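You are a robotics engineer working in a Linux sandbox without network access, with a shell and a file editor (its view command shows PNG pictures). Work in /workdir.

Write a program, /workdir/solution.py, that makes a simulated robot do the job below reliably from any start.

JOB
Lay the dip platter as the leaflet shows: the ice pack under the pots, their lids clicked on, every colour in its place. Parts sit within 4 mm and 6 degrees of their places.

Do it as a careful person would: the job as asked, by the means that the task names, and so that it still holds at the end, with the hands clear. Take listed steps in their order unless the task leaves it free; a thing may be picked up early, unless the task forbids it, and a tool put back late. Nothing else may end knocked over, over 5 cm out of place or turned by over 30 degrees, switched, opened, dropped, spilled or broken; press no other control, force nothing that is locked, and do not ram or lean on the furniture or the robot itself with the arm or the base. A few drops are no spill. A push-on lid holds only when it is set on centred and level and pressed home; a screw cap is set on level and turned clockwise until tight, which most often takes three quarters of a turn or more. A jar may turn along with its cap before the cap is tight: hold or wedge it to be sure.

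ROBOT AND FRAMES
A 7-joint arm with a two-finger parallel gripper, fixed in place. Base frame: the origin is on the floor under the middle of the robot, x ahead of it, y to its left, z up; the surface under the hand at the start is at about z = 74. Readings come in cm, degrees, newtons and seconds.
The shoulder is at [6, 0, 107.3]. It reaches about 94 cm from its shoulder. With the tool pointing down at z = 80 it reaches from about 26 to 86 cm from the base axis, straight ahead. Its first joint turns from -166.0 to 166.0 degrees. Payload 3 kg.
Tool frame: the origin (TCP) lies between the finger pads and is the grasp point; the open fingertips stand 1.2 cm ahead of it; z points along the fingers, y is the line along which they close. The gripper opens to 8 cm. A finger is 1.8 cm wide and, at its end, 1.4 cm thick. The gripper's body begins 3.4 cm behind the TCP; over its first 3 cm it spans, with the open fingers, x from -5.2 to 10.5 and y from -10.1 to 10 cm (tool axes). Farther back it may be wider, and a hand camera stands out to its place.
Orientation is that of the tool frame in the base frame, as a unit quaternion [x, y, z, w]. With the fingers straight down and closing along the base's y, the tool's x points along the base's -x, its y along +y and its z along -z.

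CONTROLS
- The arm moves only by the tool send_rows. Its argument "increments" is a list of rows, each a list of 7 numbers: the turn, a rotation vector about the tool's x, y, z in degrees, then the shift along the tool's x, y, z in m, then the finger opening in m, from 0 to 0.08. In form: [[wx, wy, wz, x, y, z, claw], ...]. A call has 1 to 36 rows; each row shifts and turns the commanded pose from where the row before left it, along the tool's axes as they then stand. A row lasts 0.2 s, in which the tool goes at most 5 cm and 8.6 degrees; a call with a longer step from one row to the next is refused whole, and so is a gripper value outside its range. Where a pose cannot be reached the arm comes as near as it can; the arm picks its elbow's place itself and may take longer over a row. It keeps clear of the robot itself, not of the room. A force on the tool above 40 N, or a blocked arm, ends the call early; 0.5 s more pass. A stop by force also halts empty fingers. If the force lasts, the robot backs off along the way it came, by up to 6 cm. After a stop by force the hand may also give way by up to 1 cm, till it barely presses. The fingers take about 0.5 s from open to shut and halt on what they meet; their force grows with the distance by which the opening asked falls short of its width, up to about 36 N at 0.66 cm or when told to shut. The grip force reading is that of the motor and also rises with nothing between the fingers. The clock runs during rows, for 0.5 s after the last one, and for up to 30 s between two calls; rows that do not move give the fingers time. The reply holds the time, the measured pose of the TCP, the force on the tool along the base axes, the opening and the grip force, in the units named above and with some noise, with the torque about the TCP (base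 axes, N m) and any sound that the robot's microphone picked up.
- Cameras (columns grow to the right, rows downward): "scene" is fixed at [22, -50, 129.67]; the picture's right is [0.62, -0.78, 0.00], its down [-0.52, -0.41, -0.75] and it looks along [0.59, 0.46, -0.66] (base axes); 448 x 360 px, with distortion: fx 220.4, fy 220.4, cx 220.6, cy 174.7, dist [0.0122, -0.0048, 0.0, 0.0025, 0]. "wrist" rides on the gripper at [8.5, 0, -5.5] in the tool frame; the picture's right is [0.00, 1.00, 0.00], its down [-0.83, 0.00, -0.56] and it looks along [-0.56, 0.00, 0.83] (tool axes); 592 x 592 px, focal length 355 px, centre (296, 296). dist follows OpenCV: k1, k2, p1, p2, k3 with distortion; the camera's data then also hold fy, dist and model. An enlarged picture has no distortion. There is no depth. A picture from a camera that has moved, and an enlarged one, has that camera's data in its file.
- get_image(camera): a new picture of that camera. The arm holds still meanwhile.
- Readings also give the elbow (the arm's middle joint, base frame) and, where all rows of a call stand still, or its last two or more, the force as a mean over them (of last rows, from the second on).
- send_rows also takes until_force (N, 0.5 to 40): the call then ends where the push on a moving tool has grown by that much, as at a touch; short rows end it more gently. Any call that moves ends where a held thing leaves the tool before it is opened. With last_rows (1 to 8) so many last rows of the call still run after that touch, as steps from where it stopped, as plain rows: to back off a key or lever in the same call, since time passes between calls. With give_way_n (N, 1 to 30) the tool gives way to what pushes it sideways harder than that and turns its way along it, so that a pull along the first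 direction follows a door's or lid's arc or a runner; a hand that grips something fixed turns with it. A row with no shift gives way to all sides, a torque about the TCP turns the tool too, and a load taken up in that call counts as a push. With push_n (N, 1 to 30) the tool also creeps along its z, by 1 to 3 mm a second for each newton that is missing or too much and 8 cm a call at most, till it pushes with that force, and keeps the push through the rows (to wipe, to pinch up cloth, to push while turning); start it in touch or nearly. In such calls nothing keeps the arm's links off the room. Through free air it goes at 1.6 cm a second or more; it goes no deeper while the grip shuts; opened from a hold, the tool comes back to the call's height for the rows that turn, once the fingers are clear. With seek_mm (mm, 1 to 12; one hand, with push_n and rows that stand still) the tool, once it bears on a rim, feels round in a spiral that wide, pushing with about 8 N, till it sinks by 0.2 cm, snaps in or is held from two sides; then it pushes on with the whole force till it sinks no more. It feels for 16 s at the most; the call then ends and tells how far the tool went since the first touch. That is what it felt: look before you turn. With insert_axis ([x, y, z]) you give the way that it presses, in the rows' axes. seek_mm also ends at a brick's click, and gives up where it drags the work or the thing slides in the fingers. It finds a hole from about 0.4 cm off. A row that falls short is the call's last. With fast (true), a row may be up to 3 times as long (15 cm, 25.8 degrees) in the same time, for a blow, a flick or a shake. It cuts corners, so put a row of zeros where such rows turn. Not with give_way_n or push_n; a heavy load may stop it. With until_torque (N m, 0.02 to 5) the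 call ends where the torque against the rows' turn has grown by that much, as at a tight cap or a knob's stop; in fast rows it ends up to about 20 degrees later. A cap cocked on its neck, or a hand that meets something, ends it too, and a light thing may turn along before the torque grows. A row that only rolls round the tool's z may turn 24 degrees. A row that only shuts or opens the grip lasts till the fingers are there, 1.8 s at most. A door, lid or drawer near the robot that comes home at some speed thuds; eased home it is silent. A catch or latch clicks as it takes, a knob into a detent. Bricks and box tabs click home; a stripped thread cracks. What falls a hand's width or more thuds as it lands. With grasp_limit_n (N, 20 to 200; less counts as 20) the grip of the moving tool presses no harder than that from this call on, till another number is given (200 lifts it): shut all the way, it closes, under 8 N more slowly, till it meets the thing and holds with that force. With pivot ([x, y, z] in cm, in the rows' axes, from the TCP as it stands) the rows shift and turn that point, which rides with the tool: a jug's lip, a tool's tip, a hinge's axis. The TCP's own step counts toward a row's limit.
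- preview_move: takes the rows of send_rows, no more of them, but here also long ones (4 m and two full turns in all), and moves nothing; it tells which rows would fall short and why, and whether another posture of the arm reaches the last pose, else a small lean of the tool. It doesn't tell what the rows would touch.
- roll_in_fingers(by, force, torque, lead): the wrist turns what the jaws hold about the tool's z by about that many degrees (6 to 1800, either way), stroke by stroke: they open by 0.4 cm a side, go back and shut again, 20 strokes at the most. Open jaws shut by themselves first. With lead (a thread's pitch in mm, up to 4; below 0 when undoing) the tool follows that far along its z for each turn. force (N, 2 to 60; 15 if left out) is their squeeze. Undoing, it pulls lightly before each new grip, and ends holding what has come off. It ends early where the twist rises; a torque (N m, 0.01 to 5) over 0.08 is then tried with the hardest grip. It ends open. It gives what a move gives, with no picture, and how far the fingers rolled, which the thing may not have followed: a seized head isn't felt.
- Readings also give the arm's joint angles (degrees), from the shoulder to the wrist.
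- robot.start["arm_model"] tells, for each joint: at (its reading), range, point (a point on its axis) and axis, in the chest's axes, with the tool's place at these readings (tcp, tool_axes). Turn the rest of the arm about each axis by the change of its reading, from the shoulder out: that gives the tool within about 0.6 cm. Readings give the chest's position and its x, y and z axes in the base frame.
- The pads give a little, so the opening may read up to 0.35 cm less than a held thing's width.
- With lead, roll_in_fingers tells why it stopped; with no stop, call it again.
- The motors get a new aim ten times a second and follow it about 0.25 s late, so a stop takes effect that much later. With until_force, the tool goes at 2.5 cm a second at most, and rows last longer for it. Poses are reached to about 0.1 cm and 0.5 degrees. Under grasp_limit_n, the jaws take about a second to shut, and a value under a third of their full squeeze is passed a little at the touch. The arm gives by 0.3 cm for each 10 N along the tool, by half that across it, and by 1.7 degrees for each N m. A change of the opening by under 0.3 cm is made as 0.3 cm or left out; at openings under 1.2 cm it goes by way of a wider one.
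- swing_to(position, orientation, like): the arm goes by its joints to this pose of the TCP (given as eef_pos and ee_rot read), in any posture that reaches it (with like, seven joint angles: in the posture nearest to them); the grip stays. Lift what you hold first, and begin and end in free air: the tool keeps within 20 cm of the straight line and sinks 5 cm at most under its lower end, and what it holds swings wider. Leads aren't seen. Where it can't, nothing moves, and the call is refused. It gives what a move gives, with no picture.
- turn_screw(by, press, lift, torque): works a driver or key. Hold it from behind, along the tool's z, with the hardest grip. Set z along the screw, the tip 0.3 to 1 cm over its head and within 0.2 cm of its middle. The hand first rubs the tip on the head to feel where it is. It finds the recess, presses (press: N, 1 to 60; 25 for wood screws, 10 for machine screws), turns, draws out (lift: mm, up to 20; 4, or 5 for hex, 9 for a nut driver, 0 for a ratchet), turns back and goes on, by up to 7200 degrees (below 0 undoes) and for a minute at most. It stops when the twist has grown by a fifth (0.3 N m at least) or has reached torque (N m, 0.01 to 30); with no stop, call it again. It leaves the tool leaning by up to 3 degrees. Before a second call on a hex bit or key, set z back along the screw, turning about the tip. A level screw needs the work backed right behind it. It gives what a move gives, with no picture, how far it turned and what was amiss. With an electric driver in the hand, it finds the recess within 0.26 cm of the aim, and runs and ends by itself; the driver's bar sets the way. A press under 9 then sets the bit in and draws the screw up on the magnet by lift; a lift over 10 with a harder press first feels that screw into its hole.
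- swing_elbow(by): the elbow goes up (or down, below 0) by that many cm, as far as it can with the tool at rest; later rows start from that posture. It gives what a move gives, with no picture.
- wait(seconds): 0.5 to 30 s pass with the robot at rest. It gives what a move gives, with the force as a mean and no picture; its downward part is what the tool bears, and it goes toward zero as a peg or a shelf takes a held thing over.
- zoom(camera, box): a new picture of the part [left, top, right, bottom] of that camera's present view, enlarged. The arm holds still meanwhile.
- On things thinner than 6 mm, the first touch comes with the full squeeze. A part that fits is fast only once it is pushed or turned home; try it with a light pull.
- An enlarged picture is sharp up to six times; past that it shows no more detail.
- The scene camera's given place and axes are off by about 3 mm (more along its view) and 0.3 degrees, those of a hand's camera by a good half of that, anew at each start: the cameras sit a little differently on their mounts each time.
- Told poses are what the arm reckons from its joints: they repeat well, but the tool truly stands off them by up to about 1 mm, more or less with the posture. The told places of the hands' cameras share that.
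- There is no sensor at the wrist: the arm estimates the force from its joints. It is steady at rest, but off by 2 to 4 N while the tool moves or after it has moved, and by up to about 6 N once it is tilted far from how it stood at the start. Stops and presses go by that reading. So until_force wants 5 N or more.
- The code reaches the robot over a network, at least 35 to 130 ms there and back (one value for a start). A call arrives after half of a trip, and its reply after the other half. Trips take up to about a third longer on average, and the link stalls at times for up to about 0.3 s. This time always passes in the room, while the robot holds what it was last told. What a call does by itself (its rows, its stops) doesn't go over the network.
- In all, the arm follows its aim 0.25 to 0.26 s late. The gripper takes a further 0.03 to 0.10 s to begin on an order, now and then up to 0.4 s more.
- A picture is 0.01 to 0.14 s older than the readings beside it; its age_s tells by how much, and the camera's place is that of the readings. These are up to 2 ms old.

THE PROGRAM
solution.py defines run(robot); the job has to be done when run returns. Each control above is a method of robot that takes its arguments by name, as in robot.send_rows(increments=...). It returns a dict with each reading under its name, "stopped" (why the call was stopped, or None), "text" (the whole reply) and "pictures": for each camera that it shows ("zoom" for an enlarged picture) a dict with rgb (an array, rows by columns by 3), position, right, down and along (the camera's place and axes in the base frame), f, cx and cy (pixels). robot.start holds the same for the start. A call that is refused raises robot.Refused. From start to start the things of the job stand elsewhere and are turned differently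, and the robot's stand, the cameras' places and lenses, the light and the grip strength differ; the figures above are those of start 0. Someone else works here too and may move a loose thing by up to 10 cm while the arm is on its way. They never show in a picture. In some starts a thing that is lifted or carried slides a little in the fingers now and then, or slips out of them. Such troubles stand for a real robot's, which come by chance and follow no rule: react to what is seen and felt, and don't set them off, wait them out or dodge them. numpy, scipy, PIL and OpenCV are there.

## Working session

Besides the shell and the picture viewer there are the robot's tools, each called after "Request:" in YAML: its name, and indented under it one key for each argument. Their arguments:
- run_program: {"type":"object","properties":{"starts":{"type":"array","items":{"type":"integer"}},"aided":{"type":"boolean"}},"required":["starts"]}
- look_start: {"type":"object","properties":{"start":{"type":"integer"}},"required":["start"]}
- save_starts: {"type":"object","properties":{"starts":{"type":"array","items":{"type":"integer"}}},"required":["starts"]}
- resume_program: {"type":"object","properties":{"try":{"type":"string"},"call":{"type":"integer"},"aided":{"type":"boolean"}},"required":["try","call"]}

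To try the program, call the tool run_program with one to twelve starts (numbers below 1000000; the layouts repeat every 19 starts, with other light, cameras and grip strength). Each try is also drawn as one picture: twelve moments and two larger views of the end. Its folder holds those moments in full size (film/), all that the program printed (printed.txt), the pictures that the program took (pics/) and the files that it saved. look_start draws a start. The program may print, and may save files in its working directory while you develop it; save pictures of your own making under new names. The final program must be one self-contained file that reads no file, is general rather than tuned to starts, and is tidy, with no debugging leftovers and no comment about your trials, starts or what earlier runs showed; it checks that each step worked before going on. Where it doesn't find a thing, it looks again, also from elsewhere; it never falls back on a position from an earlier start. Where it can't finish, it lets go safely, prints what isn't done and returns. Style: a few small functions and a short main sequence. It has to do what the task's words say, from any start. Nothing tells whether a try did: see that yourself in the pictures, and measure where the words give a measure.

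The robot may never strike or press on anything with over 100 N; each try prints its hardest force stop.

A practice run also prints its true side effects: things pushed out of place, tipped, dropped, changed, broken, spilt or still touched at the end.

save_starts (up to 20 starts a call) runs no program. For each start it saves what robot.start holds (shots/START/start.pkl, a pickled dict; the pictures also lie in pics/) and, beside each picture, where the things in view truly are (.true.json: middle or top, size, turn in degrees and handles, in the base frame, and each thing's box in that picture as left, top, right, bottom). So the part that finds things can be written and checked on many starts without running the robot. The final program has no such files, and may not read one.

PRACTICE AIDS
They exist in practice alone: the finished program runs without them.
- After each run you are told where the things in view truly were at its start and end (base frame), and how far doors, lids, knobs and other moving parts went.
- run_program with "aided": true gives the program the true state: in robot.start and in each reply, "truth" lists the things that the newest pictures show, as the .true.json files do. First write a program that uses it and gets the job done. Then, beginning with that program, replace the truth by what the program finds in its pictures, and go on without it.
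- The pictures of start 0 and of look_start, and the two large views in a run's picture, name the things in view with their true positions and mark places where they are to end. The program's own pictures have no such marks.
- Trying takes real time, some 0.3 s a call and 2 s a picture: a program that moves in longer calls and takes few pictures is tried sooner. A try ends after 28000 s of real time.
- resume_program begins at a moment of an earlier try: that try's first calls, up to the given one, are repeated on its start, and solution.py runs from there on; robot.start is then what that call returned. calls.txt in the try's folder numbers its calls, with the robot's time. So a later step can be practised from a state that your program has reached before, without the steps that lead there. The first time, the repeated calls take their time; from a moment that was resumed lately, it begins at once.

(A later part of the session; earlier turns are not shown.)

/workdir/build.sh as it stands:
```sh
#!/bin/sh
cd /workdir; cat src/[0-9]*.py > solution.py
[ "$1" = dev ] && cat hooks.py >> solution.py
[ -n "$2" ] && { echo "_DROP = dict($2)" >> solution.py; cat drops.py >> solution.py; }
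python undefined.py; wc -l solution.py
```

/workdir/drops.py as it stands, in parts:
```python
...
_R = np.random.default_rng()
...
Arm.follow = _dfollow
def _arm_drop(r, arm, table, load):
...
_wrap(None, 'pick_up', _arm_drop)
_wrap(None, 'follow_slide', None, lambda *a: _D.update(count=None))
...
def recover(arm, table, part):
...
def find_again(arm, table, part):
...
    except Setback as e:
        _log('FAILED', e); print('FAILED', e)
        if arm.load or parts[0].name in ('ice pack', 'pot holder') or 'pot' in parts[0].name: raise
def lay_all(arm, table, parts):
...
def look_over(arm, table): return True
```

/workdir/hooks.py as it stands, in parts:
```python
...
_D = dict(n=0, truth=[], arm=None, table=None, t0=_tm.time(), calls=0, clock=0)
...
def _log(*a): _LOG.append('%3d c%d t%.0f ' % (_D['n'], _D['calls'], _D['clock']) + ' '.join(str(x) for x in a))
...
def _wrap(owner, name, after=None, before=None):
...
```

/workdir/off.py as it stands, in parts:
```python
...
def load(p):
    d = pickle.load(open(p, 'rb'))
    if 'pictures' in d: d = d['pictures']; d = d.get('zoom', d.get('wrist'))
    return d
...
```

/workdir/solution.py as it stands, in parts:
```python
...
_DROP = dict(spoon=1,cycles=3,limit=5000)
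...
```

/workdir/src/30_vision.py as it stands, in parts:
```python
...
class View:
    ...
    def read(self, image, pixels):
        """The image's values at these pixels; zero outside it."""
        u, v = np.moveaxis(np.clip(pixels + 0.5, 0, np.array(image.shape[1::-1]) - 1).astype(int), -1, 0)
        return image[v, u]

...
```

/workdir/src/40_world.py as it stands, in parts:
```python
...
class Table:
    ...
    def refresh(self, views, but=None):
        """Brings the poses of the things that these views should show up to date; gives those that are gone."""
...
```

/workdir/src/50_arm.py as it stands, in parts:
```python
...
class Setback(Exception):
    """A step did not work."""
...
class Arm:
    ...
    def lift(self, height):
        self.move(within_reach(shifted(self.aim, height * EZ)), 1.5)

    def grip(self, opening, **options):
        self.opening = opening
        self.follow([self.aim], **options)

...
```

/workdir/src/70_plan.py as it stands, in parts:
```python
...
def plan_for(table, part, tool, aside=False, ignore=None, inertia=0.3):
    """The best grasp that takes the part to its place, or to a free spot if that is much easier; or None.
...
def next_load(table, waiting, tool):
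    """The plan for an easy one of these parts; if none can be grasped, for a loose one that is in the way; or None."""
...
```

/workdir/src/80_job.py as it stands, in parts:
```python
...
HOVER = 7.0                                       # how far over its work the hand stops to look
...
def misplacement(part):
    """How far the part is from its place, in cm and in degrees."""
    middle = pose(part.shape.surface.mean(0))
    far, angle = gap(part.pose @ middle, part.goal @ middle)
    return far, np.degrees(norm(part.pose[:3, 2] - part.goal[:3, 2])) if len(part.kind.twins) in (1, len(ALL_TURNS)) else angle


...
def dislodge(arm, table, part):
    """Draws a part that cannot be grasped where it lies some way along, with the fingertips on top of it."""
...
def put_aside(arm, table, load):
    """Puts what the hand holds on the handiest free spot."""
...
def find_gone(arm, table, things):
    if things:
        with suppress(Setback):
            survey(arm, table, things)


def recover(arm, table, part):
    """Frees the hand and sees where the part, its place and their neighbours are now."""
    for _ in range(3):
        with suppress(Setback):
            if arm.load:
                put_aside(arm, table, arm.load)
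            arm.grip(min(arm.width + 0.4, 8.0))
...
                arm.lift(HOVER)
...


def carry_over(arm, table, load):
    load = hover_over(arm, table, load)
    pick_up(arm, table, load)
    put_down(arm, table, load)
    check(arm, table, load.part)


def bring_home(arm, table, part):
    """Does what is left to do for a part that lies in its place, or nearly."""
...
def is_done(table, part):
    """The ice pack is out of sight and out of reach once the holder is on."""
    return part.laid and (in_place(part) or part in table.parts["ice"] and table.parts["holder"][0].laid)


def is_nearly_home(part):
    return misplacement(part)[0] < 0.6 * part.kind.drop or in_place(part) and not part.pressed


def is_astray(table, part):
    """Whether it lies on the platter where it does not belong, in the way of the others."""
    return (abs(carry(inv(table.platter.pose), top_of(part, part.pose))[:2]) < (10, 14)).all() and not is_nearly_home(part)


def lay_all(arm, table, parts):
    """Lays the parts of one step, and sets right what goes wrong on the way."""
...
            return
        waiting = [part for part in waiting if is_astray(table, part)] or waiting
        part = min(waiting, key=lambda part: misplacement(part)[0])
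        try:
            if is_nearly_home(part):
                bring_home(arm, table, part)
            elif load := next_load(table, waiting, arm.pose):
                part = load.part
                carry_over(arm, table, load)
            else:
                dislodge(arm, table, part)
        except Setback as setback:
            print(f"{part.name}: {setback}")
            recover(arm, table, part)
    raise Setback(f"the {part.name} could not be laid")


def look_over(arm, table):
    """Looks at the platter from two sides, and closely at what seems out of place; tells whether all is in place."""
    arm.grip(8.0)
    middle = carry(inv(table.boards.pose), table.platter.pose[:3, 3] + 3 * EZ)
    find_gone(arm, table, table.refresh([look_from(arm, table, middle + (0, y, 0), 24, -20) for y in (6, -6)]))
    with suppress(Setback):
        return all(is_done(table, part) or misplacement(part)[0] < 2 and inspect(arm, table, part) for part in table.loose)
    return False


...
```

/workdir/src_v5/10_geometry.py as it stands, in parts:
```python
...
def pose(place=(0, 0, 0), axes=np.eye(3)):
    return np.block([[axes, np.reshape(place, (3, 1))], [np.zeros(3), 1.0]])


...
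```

```bash
cd /workdir && cat > ed.py <<'EOF'
exec(open('sub.py').read())
s=open('src/80_job.py').read()
a=s.index('def recover('); b=s.index('def carry_over(')
s=s[:a]+'''def recover(arm, table, part):
    """Frees the hand and sees where the part, its place and their neighbours are now."""
    for _ in range(3):
        with suppress(Setback):
            if arm.load:
                put_aside(arm, table, arm.load)
            arm.grip(min(arm.width + 0.4, 8.0))
            if arm.pose[2, 3] < table.boards.pose[2, 3] + 20:
                arm.lift(HOVER)
            return find_gone(arm, table, table.refresh(find_again(arm, table, part), part))
    raise Setback(f"the {part.name} {'could not be put down' if arm.load else 'is lost'}")


'''+s[b:]
a=s.index('def lay_all('); b=s.index('def look_over(')
s=s[:a]+'''def lay_all(arm, table, parts):
    """Lays the parts of one step, and sets right what goes wrong on the way."""
    for _ in range(4 * len(parts) + 12):
        if not (waiting := [part for part in parts if not is_done(table, part)]):
            return
        waiting = [part for part in waiting if is_astray(table, part)] or waiting
        part = min(waiting, key=lambda part: misplacement(part)[0])
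        try:
            if is_nearly_home(part):
                bring_home(arm, table, part)
            elif load := next_load(table, waiting, arm.pose):
                part = load.part
                carry_over(arm, table, load)
            else:
                dislodge(arm, table, part)
        except Setback as setback:
            print(f"{part.name}: {setback}")
            recover(arm, table, part)
    raise Setback(f"the {part.name} could not be laid")


'''+s[b:]
open('src/80_job.py','w').write(s)
s=open('drops.py').read()
s=s[:s.index('def _arm_drop')]+'''def _arm_drop(r, arm, table, load):
    if not getattr(load.part, '_dropped', 0) and _R.random() < _DROP.get(load.part.name.split()[-1], 0): _D['count'] = int(_R.integers(0, 34 if load.part.name == 'spoon' else 22))
_wrap(None, 'pick_up', _arm_drop)
_wrap(None, 'follow_slide', None, lambda *a: _D.update(count=None))
_lay_all, _recover = lay_all, recover
def recover(arm, table, part):
    _D['recs'] = _D.get('recs', 0) + 1
    if _D['recs'] > 9 + 4 * ('bundle' in part.name or part.name == 'divider') or _tm.time() - _D['t0'] > _DROP.get('limit', 6000): raise Setback('too many recoveries')
    _recover(arm, table, part)
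_fa = find_again
def find_again(arm, table, part):
    _D['fa'] = _D.get('fa', 0) + 1
    if _D['fa'] > _D['recs'] + 1: raise Setback('cut')
    return _fa(arm, table, part)
def _try(arm, table, parts):
    _D['recs'] = _D['fa'] = 0
    try: _lay_all(arm, table, parts); return True
    except Setback as e:
        _log('FAILED', e); print('FAILED', e)
        if arm.load or parts[0].name in ('ice pack', 'pot holder') or 'pot' in parts[0].name: raise
def lay_all(arm, table, parts):
    if parts[0].name != 'spoon' or not _DROP.get('cycles'): return _try(arm, table, parts)
    for k, part in enumerate(list(parts)):
        for n in range(_DROP['cycles']):
            if _tm.time() - _D['t0'] > _DROP.get('limit', 6000): break
            part._dropped = 0
            if not _try(arm, table, [part]): break
            _log('RECOVERED', _D['recs'])
            if n + 1 < _DROP['cycles']:
                try: carry_over(arm, table, plan_for(table, part, arm.pose, aside=True)); part.detours = 0; part.misses = []; part.doubts = []
                except Setback: _D['recs'] = _D['fa'] = 0; recover(arm, table, part)
    raise Setback('cycles over')
def look_over(arm, table): return True
'''
open('drops.py','w').write(s)
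EOF
python ed.py && ./build.sh dev "spoon=1,cycles=3,limit=5000"
```

```text
undefined set()
unused {'__init__', '__getattr__'}
1700 solution.py
```

Request:
run_program:
  starts: [54,55,56,57]
  aided: true

```text
start 54: the program ran to its end; ended at 2824 s after 1607 calls; force stops 1, the hardest at 40 N; side effects: none; picture: runs/027_start54/film.png
truly, at the start (base frame, cm): bamboo platter middle [68.1, 15.5, 76.4], turned -90.0 degrees; ice pack middle [66.7, 46.0, 75.7], turned -90.0 degrees; pot holder middle [75.5, 46.0, 77.2], turned -90.0 degrees; blue dip pot middle [75.9, -5.0, 77.4], turned -90.0 degrees; green dip pot middle [79.3, -11.5, 77.4], turned -176.0 degrees; red dip pot middle [81.9, -22.1, 77.0], turned 123.0 degrees; dip spoon middle [76.1, -26.5, 80.4], turned -90.0 degrees; dip spoon middle [68.6, -26.5, 80.4], turned -90.0 degrees; white divider middle [60.5, 52.5, 76.2], turned -90.0 degrees; white divider middle [60.5, 39.5, 76.2], turned -90.0 degrees; white divider middle [56.5, 52.5, 76.2], turned -90.0 degrees; white divider middle [56.5, 39.5, 76.2], turned -90.0 degrees; carrot bundle middle [43.9, -21.2, 75.7], turned -148.0 degrees; cucumber bundle middle [58.7, -26.0, 76.5], turned -90.0 degrees; red pepper bundle middle [48.3, -11.8, 75.7], turned 77.0 degrees; white radish bundle middle [58.7, -4.0, 76.5], turned -90.0 degrees
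truly, at the end (base frame, cm): bamboo platter middle [68.5, 15.4, 76.4], turned -89.0 degrees; pot holder middle [73.6, 15.5, 79.4], turned -89.0 degrees; blue dip pot middle [73.7, 15.6, 79.2], turned -36.0 degrees; green dip pot middle [73.6, 24.3, 79.2], turned -168.0 degrees; red dip pot middle [73.9, 6.9, 79.2], turned -170.0 degrees; dip spoon middle [39.8, 51.7, 74.4], turned -45.0 degrees; dip spoon middle [45.3, 21.6, 74.4], turned 120.0 degrees; white divider middle [60.5, 52.5, 76.2], turned -90.0 degrees; white divider middle [60.5, 39.5, 76.2], turned -90.0 degrees; white divider middle [56.5, 52.5, 76.2], turned -90.0 degrees; white divider middle [56.5, 39.5, 76.2], turned -90.0 degrees; carrot bundle middle [43.9, -21.2, 75.7], turned -148.0 degrees; cucumber bundle middle [58.7, -26.0, 76.6], turned -90.0 degrees; red pepper bundle middle [48.3, -11.8, 75.7], turned 77.0 degrees; white radish bundle middle [58.7, -4.0, 76.6], turned -90.0 degrees; baby corn bundle middle [58.7, -20.5, 76.6], turned -90.0 degrees
blue pot: the fingers did not close on it
spoon: dropped on purpose
spoon: dropped on purpose
spoon: it does not keep still
spoon: the arm fell short
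spoon: the fingers met something
spoon: the arm fell short
FAILED the spoon could not be laid
spoon: the fingers met something
spoon: the fingers met something
spoon: the fingers met something
spoon: the fingers met something
spoon: the fingers met something
spoon: the fingers met something
spoon: dropped on purpose
FAILED the spoon could not be laid
Not finished: cycles over. Not laid: spoon, spoon, divider, divider, divider, divider, carrot bundle, cucumber bundle, pepper bundle, radish bundle, corn bundle.
pics 290 calls 1607 real 2828

start 55: the program ran to its end; ended at 2355 s after 1292 calls; force stops 3, the hardest at 40 N; side effects: none; picture: runs/027_start55/film.png
truly, at the start (base frame, cm): bamboo platter middle [68.1, 15.5, 76.4], turned -90.0 degrees; ice pack middle [66.7, 46.0, 75.7], turned -90.0 degrees; pot holder middle [75.5, 46.0, 77.2], turned -90.0 degrees; blue dip pot middle [75.9, -5.0, 77.4], turned -90.0 degrees; green dip pot middle [79.7, -15.3, 77.4], turned -161.0 degrees; red dip pot middle [82.1, -22.5, 77.0], turned 164.0 degrees; dip spoon middle [76.1, -26.5, 80.4], turned -90.0 degrees; dip spoon middle [68.6, -26.5, 80.4], turned -90.0 degrees; white divider middle [60.5, 52.5, 76.2], turned -90.0 degrees; white divider middle [60.5, 39.5, 76.2], turned -90.0 degrees; white divider middle [56.5, 52.5, 76.2], turned -90.0 degrees; white divider middle [56.5, 39.5, 76.2], turned -90.0 degrees; carrot bundle middle [58.7, -15.0, 76.5], turned -90.0 degrees; cucumber bundle middle [36.1, -14.3, 75.7], turned 64.0 degrees; red pepper bundle middle [58.7, -9.5, 76.5], turned -90.0 degrees; white radish bundle middle [58.7, -4.0, 76.5], turned -90.0 degrees
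truly, at the end (base frame, cm): bamboo platter middle [68.0, 15.5, 76.4], turned -90.0 degrees; pot holder middle [73.2, 15.4, 79.4], turned -90.0 degrees; blue dip pot middle [73.1, 15.3, 79.2], turned -66.0 degrees; green dip pot middle [73.1, 24.1, 79.2], turned -140.0 degrees; red dip pot middle [73.2, 6.6, 79.2], turned -119.0 degrees; dip spoon middle [45.3, 21.5, 74.4], turned -60.0 degrees; dip spoon middle [62.2, -0.1, 74.5], turned 90.0 degrees; white divider middle [60.5, 52.5, 76.2], turned -90.0 degrees; white divider middle [60.5, 39.5, 76.2], turned -90.0 degrees; white divider middle [56.5, 52.5, 76.2], turned -90.0 degrees; white divider middle [56.5, 39.5, 76.2], turned -90.0 degrees; carrot bundle middle [58.7, -15.0, 76.6], turned -90.0 degrees; cucumber bundle middle [36.1, -14.3, 75.7], turned 64.0 degrees; red pepper bundle middle [58.7, -10.5, 76.6], turned -90.0 degrees; white radish bundle middle [58.7, -6.2, 76.6], turned -90.0 degrees; baby corn bundle middle [49.0, -24.0, 75.7], turned -66.0 degrees
spoon: dropped on purpose
spoon: dropped on purpose
spoon: dropped on purpose
spoon: it is not where it was
FAILED the spoon could not be laid
spoon: dropped on purpose
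spoon: no grasp was free, so it was drawn aside
spoon: the fingers cannot get at it
spoon: the fingers cannot get at it
spoon: the fingers cannot get at it
spoon: the fingers cannot get at it
spoon: the fingers cannot get at it
spoon: the fingers cannot get at it
spoon: the fingers cannot get at it
spoon: the fingers cannot get at it
FAILED too many recoveries
Not finished: cycles over. Not laid: spoon, spoon, divider, divider, divider, divider, carrot bundle, cucumber bundle, pepper bundle, radish bundle, corn bundle.
pics 237 calls 1292 real 2552

start 56: the program ran to its end; ended at 3718 s after 1952 calls; force stops 2, the hardest at 40 N; side effects: none; picture: runs/027_start56/film.png
truly, at the start (base frame, cm): bamboo platter middle [68.1, 10.5, 76.4], turned -90.0 degrees; ice pack middle [66.7, 41.0, 75.7], turned -90.0 degrees; pot holder middle [75.5, 41.0, 77.2], turned -90.0 degrees; blue dip pot middle [75.9, -10.0, 77.4], turned -90.0 degrees; green dip pot middle [81.2, -18.7, 77.2], turned -83.0 degrees; red dip pot middle [79.4, -26.0, 77.4], turned -101.0 degrees; dip spoon middle [76.1, -31.5, 80.4], turned -90.0 degrees; dip spoon middle [68.6, -31.5, 80.4], turned -90.0 degrees; white divider middle [60.5, 47.5, 76.2], turned -90.0 degrees; white divider middle [60.5, 34.5, 76.2], turned -90.0 degrees; white divider middle [56.5, 34.5, 76.2], turned -90.0 degrees; carrot bundle middle [58.7, -20.0, 76.5], turned -90.0 degrees; cucumber bundle middle [54.7, -32.5, 76.5], turned 155.0 degrees; red pepper bundle middle [58.7, -14.5, 76.5], turned -90.0 degrees; white radish bundle middle [58.7, -9.0, 76.5], turned -90.0 degrees; baby corn bundle middle [58.7, -25.5, 76.5], turned -90.0 degrees
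truly, at the end (base frame, cm): bamboo platter middle [68.1, 10.5, 76.4], turned -90.0 degrees; ice pack middle [73.3, 10.6, 75.7], turned -90.0 degrees; pot holder middle [73.2, 10.6, 79.4], turned -90.0 degrees; blue dip pot middle [73.2, 10.5, 79.2], turned -75.0 degrees; green dip pot middle [73.1, 19.4, 79.2], turned -135.0 degrees; red dip pot middle [73.3, 1.8, 79.2], turned -138.0 degrees; dip spoon middle [39.9, 46.4, 74.5], turned 135.0 degrees; dip spoon middle [60.8, 5.9, 75.3], turned -1.0 degrees; white divider middle [60.5, 34.5, 76.2], turned -90.0 degrees; white divider middle [56.5, 34.5, 76.2], turned -90.0 degrees; carrot bundle middle [58.7, -20.0, 76.6], turned -90.0 degrees; cucumber bundle middle [54.6, -32.5, 76.5], turned 155.0 degrees; red pepper bundle middle [58.7, -14.5, 76.6], turned -90.0 degrees; white radish bundle middle [58.7, -9.0, 76.5], turned -90.0 degrees; baby corn bundle middle [58.7, -25.5, 76.6], turned -90.0 degrees; clear pot lid middle [73.1, 19.4, 81.7], turned -78.0 degrees
spoon: dropped on purpose
spoon: the fingers did not close on it
spoon: dropped on purpose
spoon: the fingers did not close on it
FAILED the spoon could not be laid
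spoon: it slipped out of the fingers
spoon: dropped on purpose
spoon: dropped on purpose
spoon: the fingers did not close on it
spoon: it is not where it was put
spoon: dropped on purpose
spoon: no grasp is free
spoon: no grasp was free, so it was drawn aside
spoon: the fingers did not close on it
spoon: no grasp was free, so it was drawn aside
spoon: no grasp was free, so it was drawn aside
spoon: no grasp was free, so it was drawn aside
spoon: no grasp was free, so it was drawn aside
spoon: no grasp was free, so it was drawn aside
spoon: no grasp was free, so it was drawn aside
FAILED too many recoveries
Not finished: cycles over. Not laid: spoon, spoon, divider, divider, divider, divider, carrot bundle, cucumber bundle, pepper bundle, radish bundle, corn bundle.
pics 364 calls 1952 real 3848

start 57: the program ran to its end; ended at 1759 s after 1057 calls; force stops 0; side effects: none; picture: runs/027_start57/film.png
truly, at the start (base frame, cm): bamboo platter middle [67.8, 5.5, 76.4], turned -90.0 degrees; ice pack middle [66.7, 36.0, 75.7], turned -90.0 degrees; pot holder middle [75.5, 36.0, 77.2], turned -90.0 degrees; blue dip pot middle [75.9, -15.0, 77.4], turned -90.0 degrees; green dip pot middle [75.9, -22.5, 77.4], turned -90.0 degrees; red dip pot middle [79.5, -29.1, 77.4], turned 175.0 degrees; dip spoon middle [76.1, -36.5, 80.4], turned -90.0 degrees; dip spoon middle [68.6, -36.5, 80.4], turned -90.0 degrees; white divider middle [60.5, 42.5, 76.2], turned -90.0 degrees; white divider middle [60.5, 29.5, 76.2], turned -90.0 degrees; white divider middle [56.5, 42.5, 76.2], turned -90.0 degrees; white divider middle [56.5, 29.5, 76.2], turned -90.0 degrees; carrot bundle middle [58.7, -25.0, 76.5], turned -90.0 degrees; cucumber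 bundle middle [46.6, -31.8, 75.7], turned 118.0 degrees; red pepper bundle middle [58.7, -19.5, 76.5], turned -90.0 degrees; white radish bundle middle [58.7, -14.0, 76.5], turned -90.0 degrees
truly, at the end (base frame, cm): bamboo platter middle [67.8, 5.5, 76.4], turned -90.0 degrees; pot holder middle [72.8, 5.4, 79.4], turned -90.0 degrees; blue dip pot middle [72.9, 5.4, 79.2], turned 26.0 degrees; green dip pot middle [72.9, 14.2, 79.2], turned -81.0 degrees; red dip pot middle [72.9, -3.4, 79.2], turned 169.0 degrees; dip spoon middle [72.8, 0.9, 82.2], turned -81.0 degrees; dip spoon middle [37.0, 35.2, 74.5], turned -45.0 degrees; white divider middle [60.5, 42.5, 76.2], turned -90.0 degrees; white divider middle [60.5, 29.5, 76.2], turned -90.0 degrees; white divider middle [56.5, 42.5, 76.2], turned -90.0 degrees; white divider middle [56.5, 29.5, 76.2], turned -90.0 degrees; carrot bundle middle [58.7, -25.0, 76.5], turned -90.0 degrees; cucumber bundle middle [46.6, -31.8, 75.7], turned 118.0 degrees; red pepper bundle middle [58.7, -19.5, 76.6], turned -90.0 degrees; white radish bundle middle [58.7, -14.0, 76.6], turned -90.0 degrees; baby corn bundle middle [56.1, -35.7, 76.6], turned -17.0 degrees
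spoon: dropped on purpose
FAILED the spoon could not be laid
spoon: dropped on purpose
spoon: dropped on purpose
spoon: the fingers did not close on it
Not finished: cycles over. Not laid: spoon, divider, divider, divider, divider, carrot bundle, cucumber bundle, pepper bundle, radish bundle, corn bundle.
pics 179 calls 1057 real 1829
```

```bash
cd /workdir; g() { grep -E "DROP|FAILED|RECOVERED|search spoon|plan spoon|!! (pick|hover|put|move)|CHECK spoon|STROKE|passed its|left the tool" runs/027_start$1/log.txt | sed -E 's/ c[0-9]+ t[0-9]+//; s/\[[0-9., ]+\] \[/[/' | awk '{k=$0; sub(/^ *[0-9]+ /,"",k); if (k!=p) print; p=k}' | cut -c1-125; }; g 57 | head -64
```

```text
  9 search spoon True [  0.43 -42.02   0.8 ] ERR [ 0.06 -0.02 -0.01] yaw 0.1 tilt 0/0
  9 search spoon True [  8.   -42.06   0.8 ] ERR [ 0.13 -0.05 -0.01] yaw 0.1 tilt 0/0
 43 plan spoon  pick [-90.  -0.  -0.] put [-90.  -0.  -0.] open 1.9
 45 DROP spoon [-5.54 -9.9   4.95]
 45   !! put_down dropped on purpose
 51 search spoon True [ -3.43 -17.42   3.8 ] ERR [ 0.17 -0.05 -0.07] yaw 21.6 tilt 103/103
 53 plan spoon PARK pick [-61. -25. -12.] put [ 45.  11. -11.] open 1.4
 54 plan spoon PARK pick [-56.  10. -17.] put [34. 17. 10.] open 2.9
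 55 plan spoon PARK pick [-57.   9. -18.] put [33. 18.  9.] open 2.9
 58 CHECK spoon off 40.04 81.0
 58 plan spoon PARK pick [28.  0. -0.] put [45. -0. -0.] open 4.4
 59 plan spoon PARK pick [28. -0.  0.] put [45. -0. -0.] open 4.4
 62 CHECK spoon off 42.35 81.0
 62 plan spoon PARK pick [45. -0. -0.] put [45. -0. -0.] open 4.4
 63 plan spoon PARK pick [45. -0.  0.] put [45. -0. -0.] open 4.4
 66 CHECK spoon off 44.17 81.0
 66 plan spoon PARK pick [45. -0. -0.] put [45. -0. -0.] open 4.4
 70 CHECK spoon off 46.28 81.0
 70 plan spoon PARK pick [45. -0. -0.] put [45. -0. -0.] open 4.4
 71 plan spoon PARK pick [45. -0.  0.] put [45. -0. -0.] open 4.4
 74 CHECK spoon off 46.48 81.0
 74 plan spoon PARK pick [45. -0.  0.] put [45. -0. -0.] open 2.9
 75 plan spoon PARK pick [45.  0. -0.] put [45. -0. -0.] open 2.9
 78 CHECK spoon off 46.40 81.0
 78 plan spoon PARK pick [45. -0. -0.] put [45. -0. -0.] open 2.9
 82 CHECK spoon off 46.37 81.0
 82 plan spoon PARK pick [225.  -0.   0.] put [45. -0. -0.] open 4.4
 83 plan spoon PARK pick [226.   0.  -0.] put [45. -0. -0.] open 4.4
 86 CHECK spoon off 46.69 81.0
 86 plan spoon PARK pick [43.  0. -0.] put [45. -0. -0.] open 4.4
 90 CHECK spoon off 46.64 81.0
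 90 plan spoon PARK pick [45. -0.  0.] put [45. -0. -0.] open 2.9
 91 plan spoon PARK pick [43. -0.  0.] put [45. -0. -0.] open 4.4
 92 plan spoon PARK pick [44.  0. -0.] put [45. -0. -0.] open 4.4
 95 CHECK spoon off 44.79 81.0
 95 plan spoon PARK pick [45. -0.  0.] put [45. -0. -0.] open 4.4
 96 plan spoon PARK pick [44.  0. -0.] put [45. -0. -0.] open 4.4
 99 CHECK spoon off 44.72 81.0
 99 plan spoon PARK pick [46. -0.  0.] put [45. -0. -0.] open 2.9
100 plan spoon PARK pick [45. -0.  0.] put [45. -0. -0.] open 2.9
103 CHECK spoon off 44.78 81.0
103 plan spoon PARK pick [225.  -0.   0.] put [45. -0. -0.] open 4.4
104 plan spoon PARK pick [225.   0.  -0.] put [45. -0. -0.] open 4.4
107 CHECK spoon off 44.72 81.0
107 plan spoon PARK pick [227.  -0.   0.] put [45. -0. -0.] open 4.4
108 plan spoon PARK pick [226.   0.  -0.] put [45. -0. -0.] open 4.4
111 CHECK spoon off 44.63 81.0
111 plan spoon PARK pick [43.  0. -0.] put [45. -0. -0.] open 4.4
115 CHECK spoon off 44.73 81.0
115 FAILED the spoon could not be laid
115 plan spoon  pick [90. -8. -0.] put [90. -7. -0.] open 1.9
116 plan spoon  pick [90. -8.  0.] put [90. -7. -0.] open 1.9
117 DROP spoon [-7.48 -5.98  5.04]
117   !! put_down dropped on purpose
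123 search spoon True [-7.47 -3.89  4.06] ERR [ 0.06 -0.01  0.05] yaw -9.8 tilt 112/111
125 plan spoon PARK pick [ -3.   7. -14.] put [15. -2.  7.] open 2.9
126 plan spoon PARK pick [ -3.   7. -13.] put [15. -2.  7.] open 2.9
129 CHECK spoon off 31.12 81.0
129 plan spoon PARK pick [195.  12. -43.] put [  0.  -0. -45.] open 2.9
133 CHECK spoon off 37.76 0.0
133 plan spoon  pick [-90. -15.  -0.] put [-90. -15.  -0.] open 2.9
134 plan spoon  pick [-84. -16.   4.] put [-90. -15.  -0.] open 2.9
137 CHECK spoon off 0.06 0.0
137 RECOVERED 1
```

```bash
cd /workdir && ls && wc -l src/*.py && ls runs | tail -20
```

```text
a.txt
b.txt
build.sh
c_finger.py
c_holder.py
c_plat.py
c_right.py
calib1.py
collect.py
dev.py
drops.py
e1.py
ed.py
ex1.py
ex2.py
ex3.py
ex4.py
ex5.py
exlib.py
hooks.py
lib0.py
logs.py
mk_resume.py
mont.py
off.py
pics
q.py
q2.py
runs
shots
solution.py
src
src_v1
src_v2
src_v3
src_v4
src_v5
start0
sub.py
t_acc.py
t_all.py
t_base.py
t_bun.py
t_close.py
t_col.py
t_edge.py
t_far.py
t_fing.py
t_h.py
t_leaf.py
t_lost.py
t_mc.py
t_parts.py
t_plan.py
t_reach.py
t_ring.py
t_sl.py
t_stuck.py
t_surv.py
t_x.py
t_y.py
undefined.py
view
   11 src/00_head.py
  156 src/10_geometry.py
  130 src/20_models.py
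   86 src/25_things.py
  246 src/30_vision.py
  160 src/40_world.py
  141 src/50_arm.py
   98 src/60_survey.py
  154 src/70_plan.py
  393 src/80_job.py
 1575 total
021_start44
021_start48
022_start42
022_start43
022_start65
022_start67
023_start38
023_start45
023_start49
023_start52
024_start45
025_start45
026_start47
026_start50
026_start51
026_start53
027_start54
027_start55
027_start56
027_start57
```

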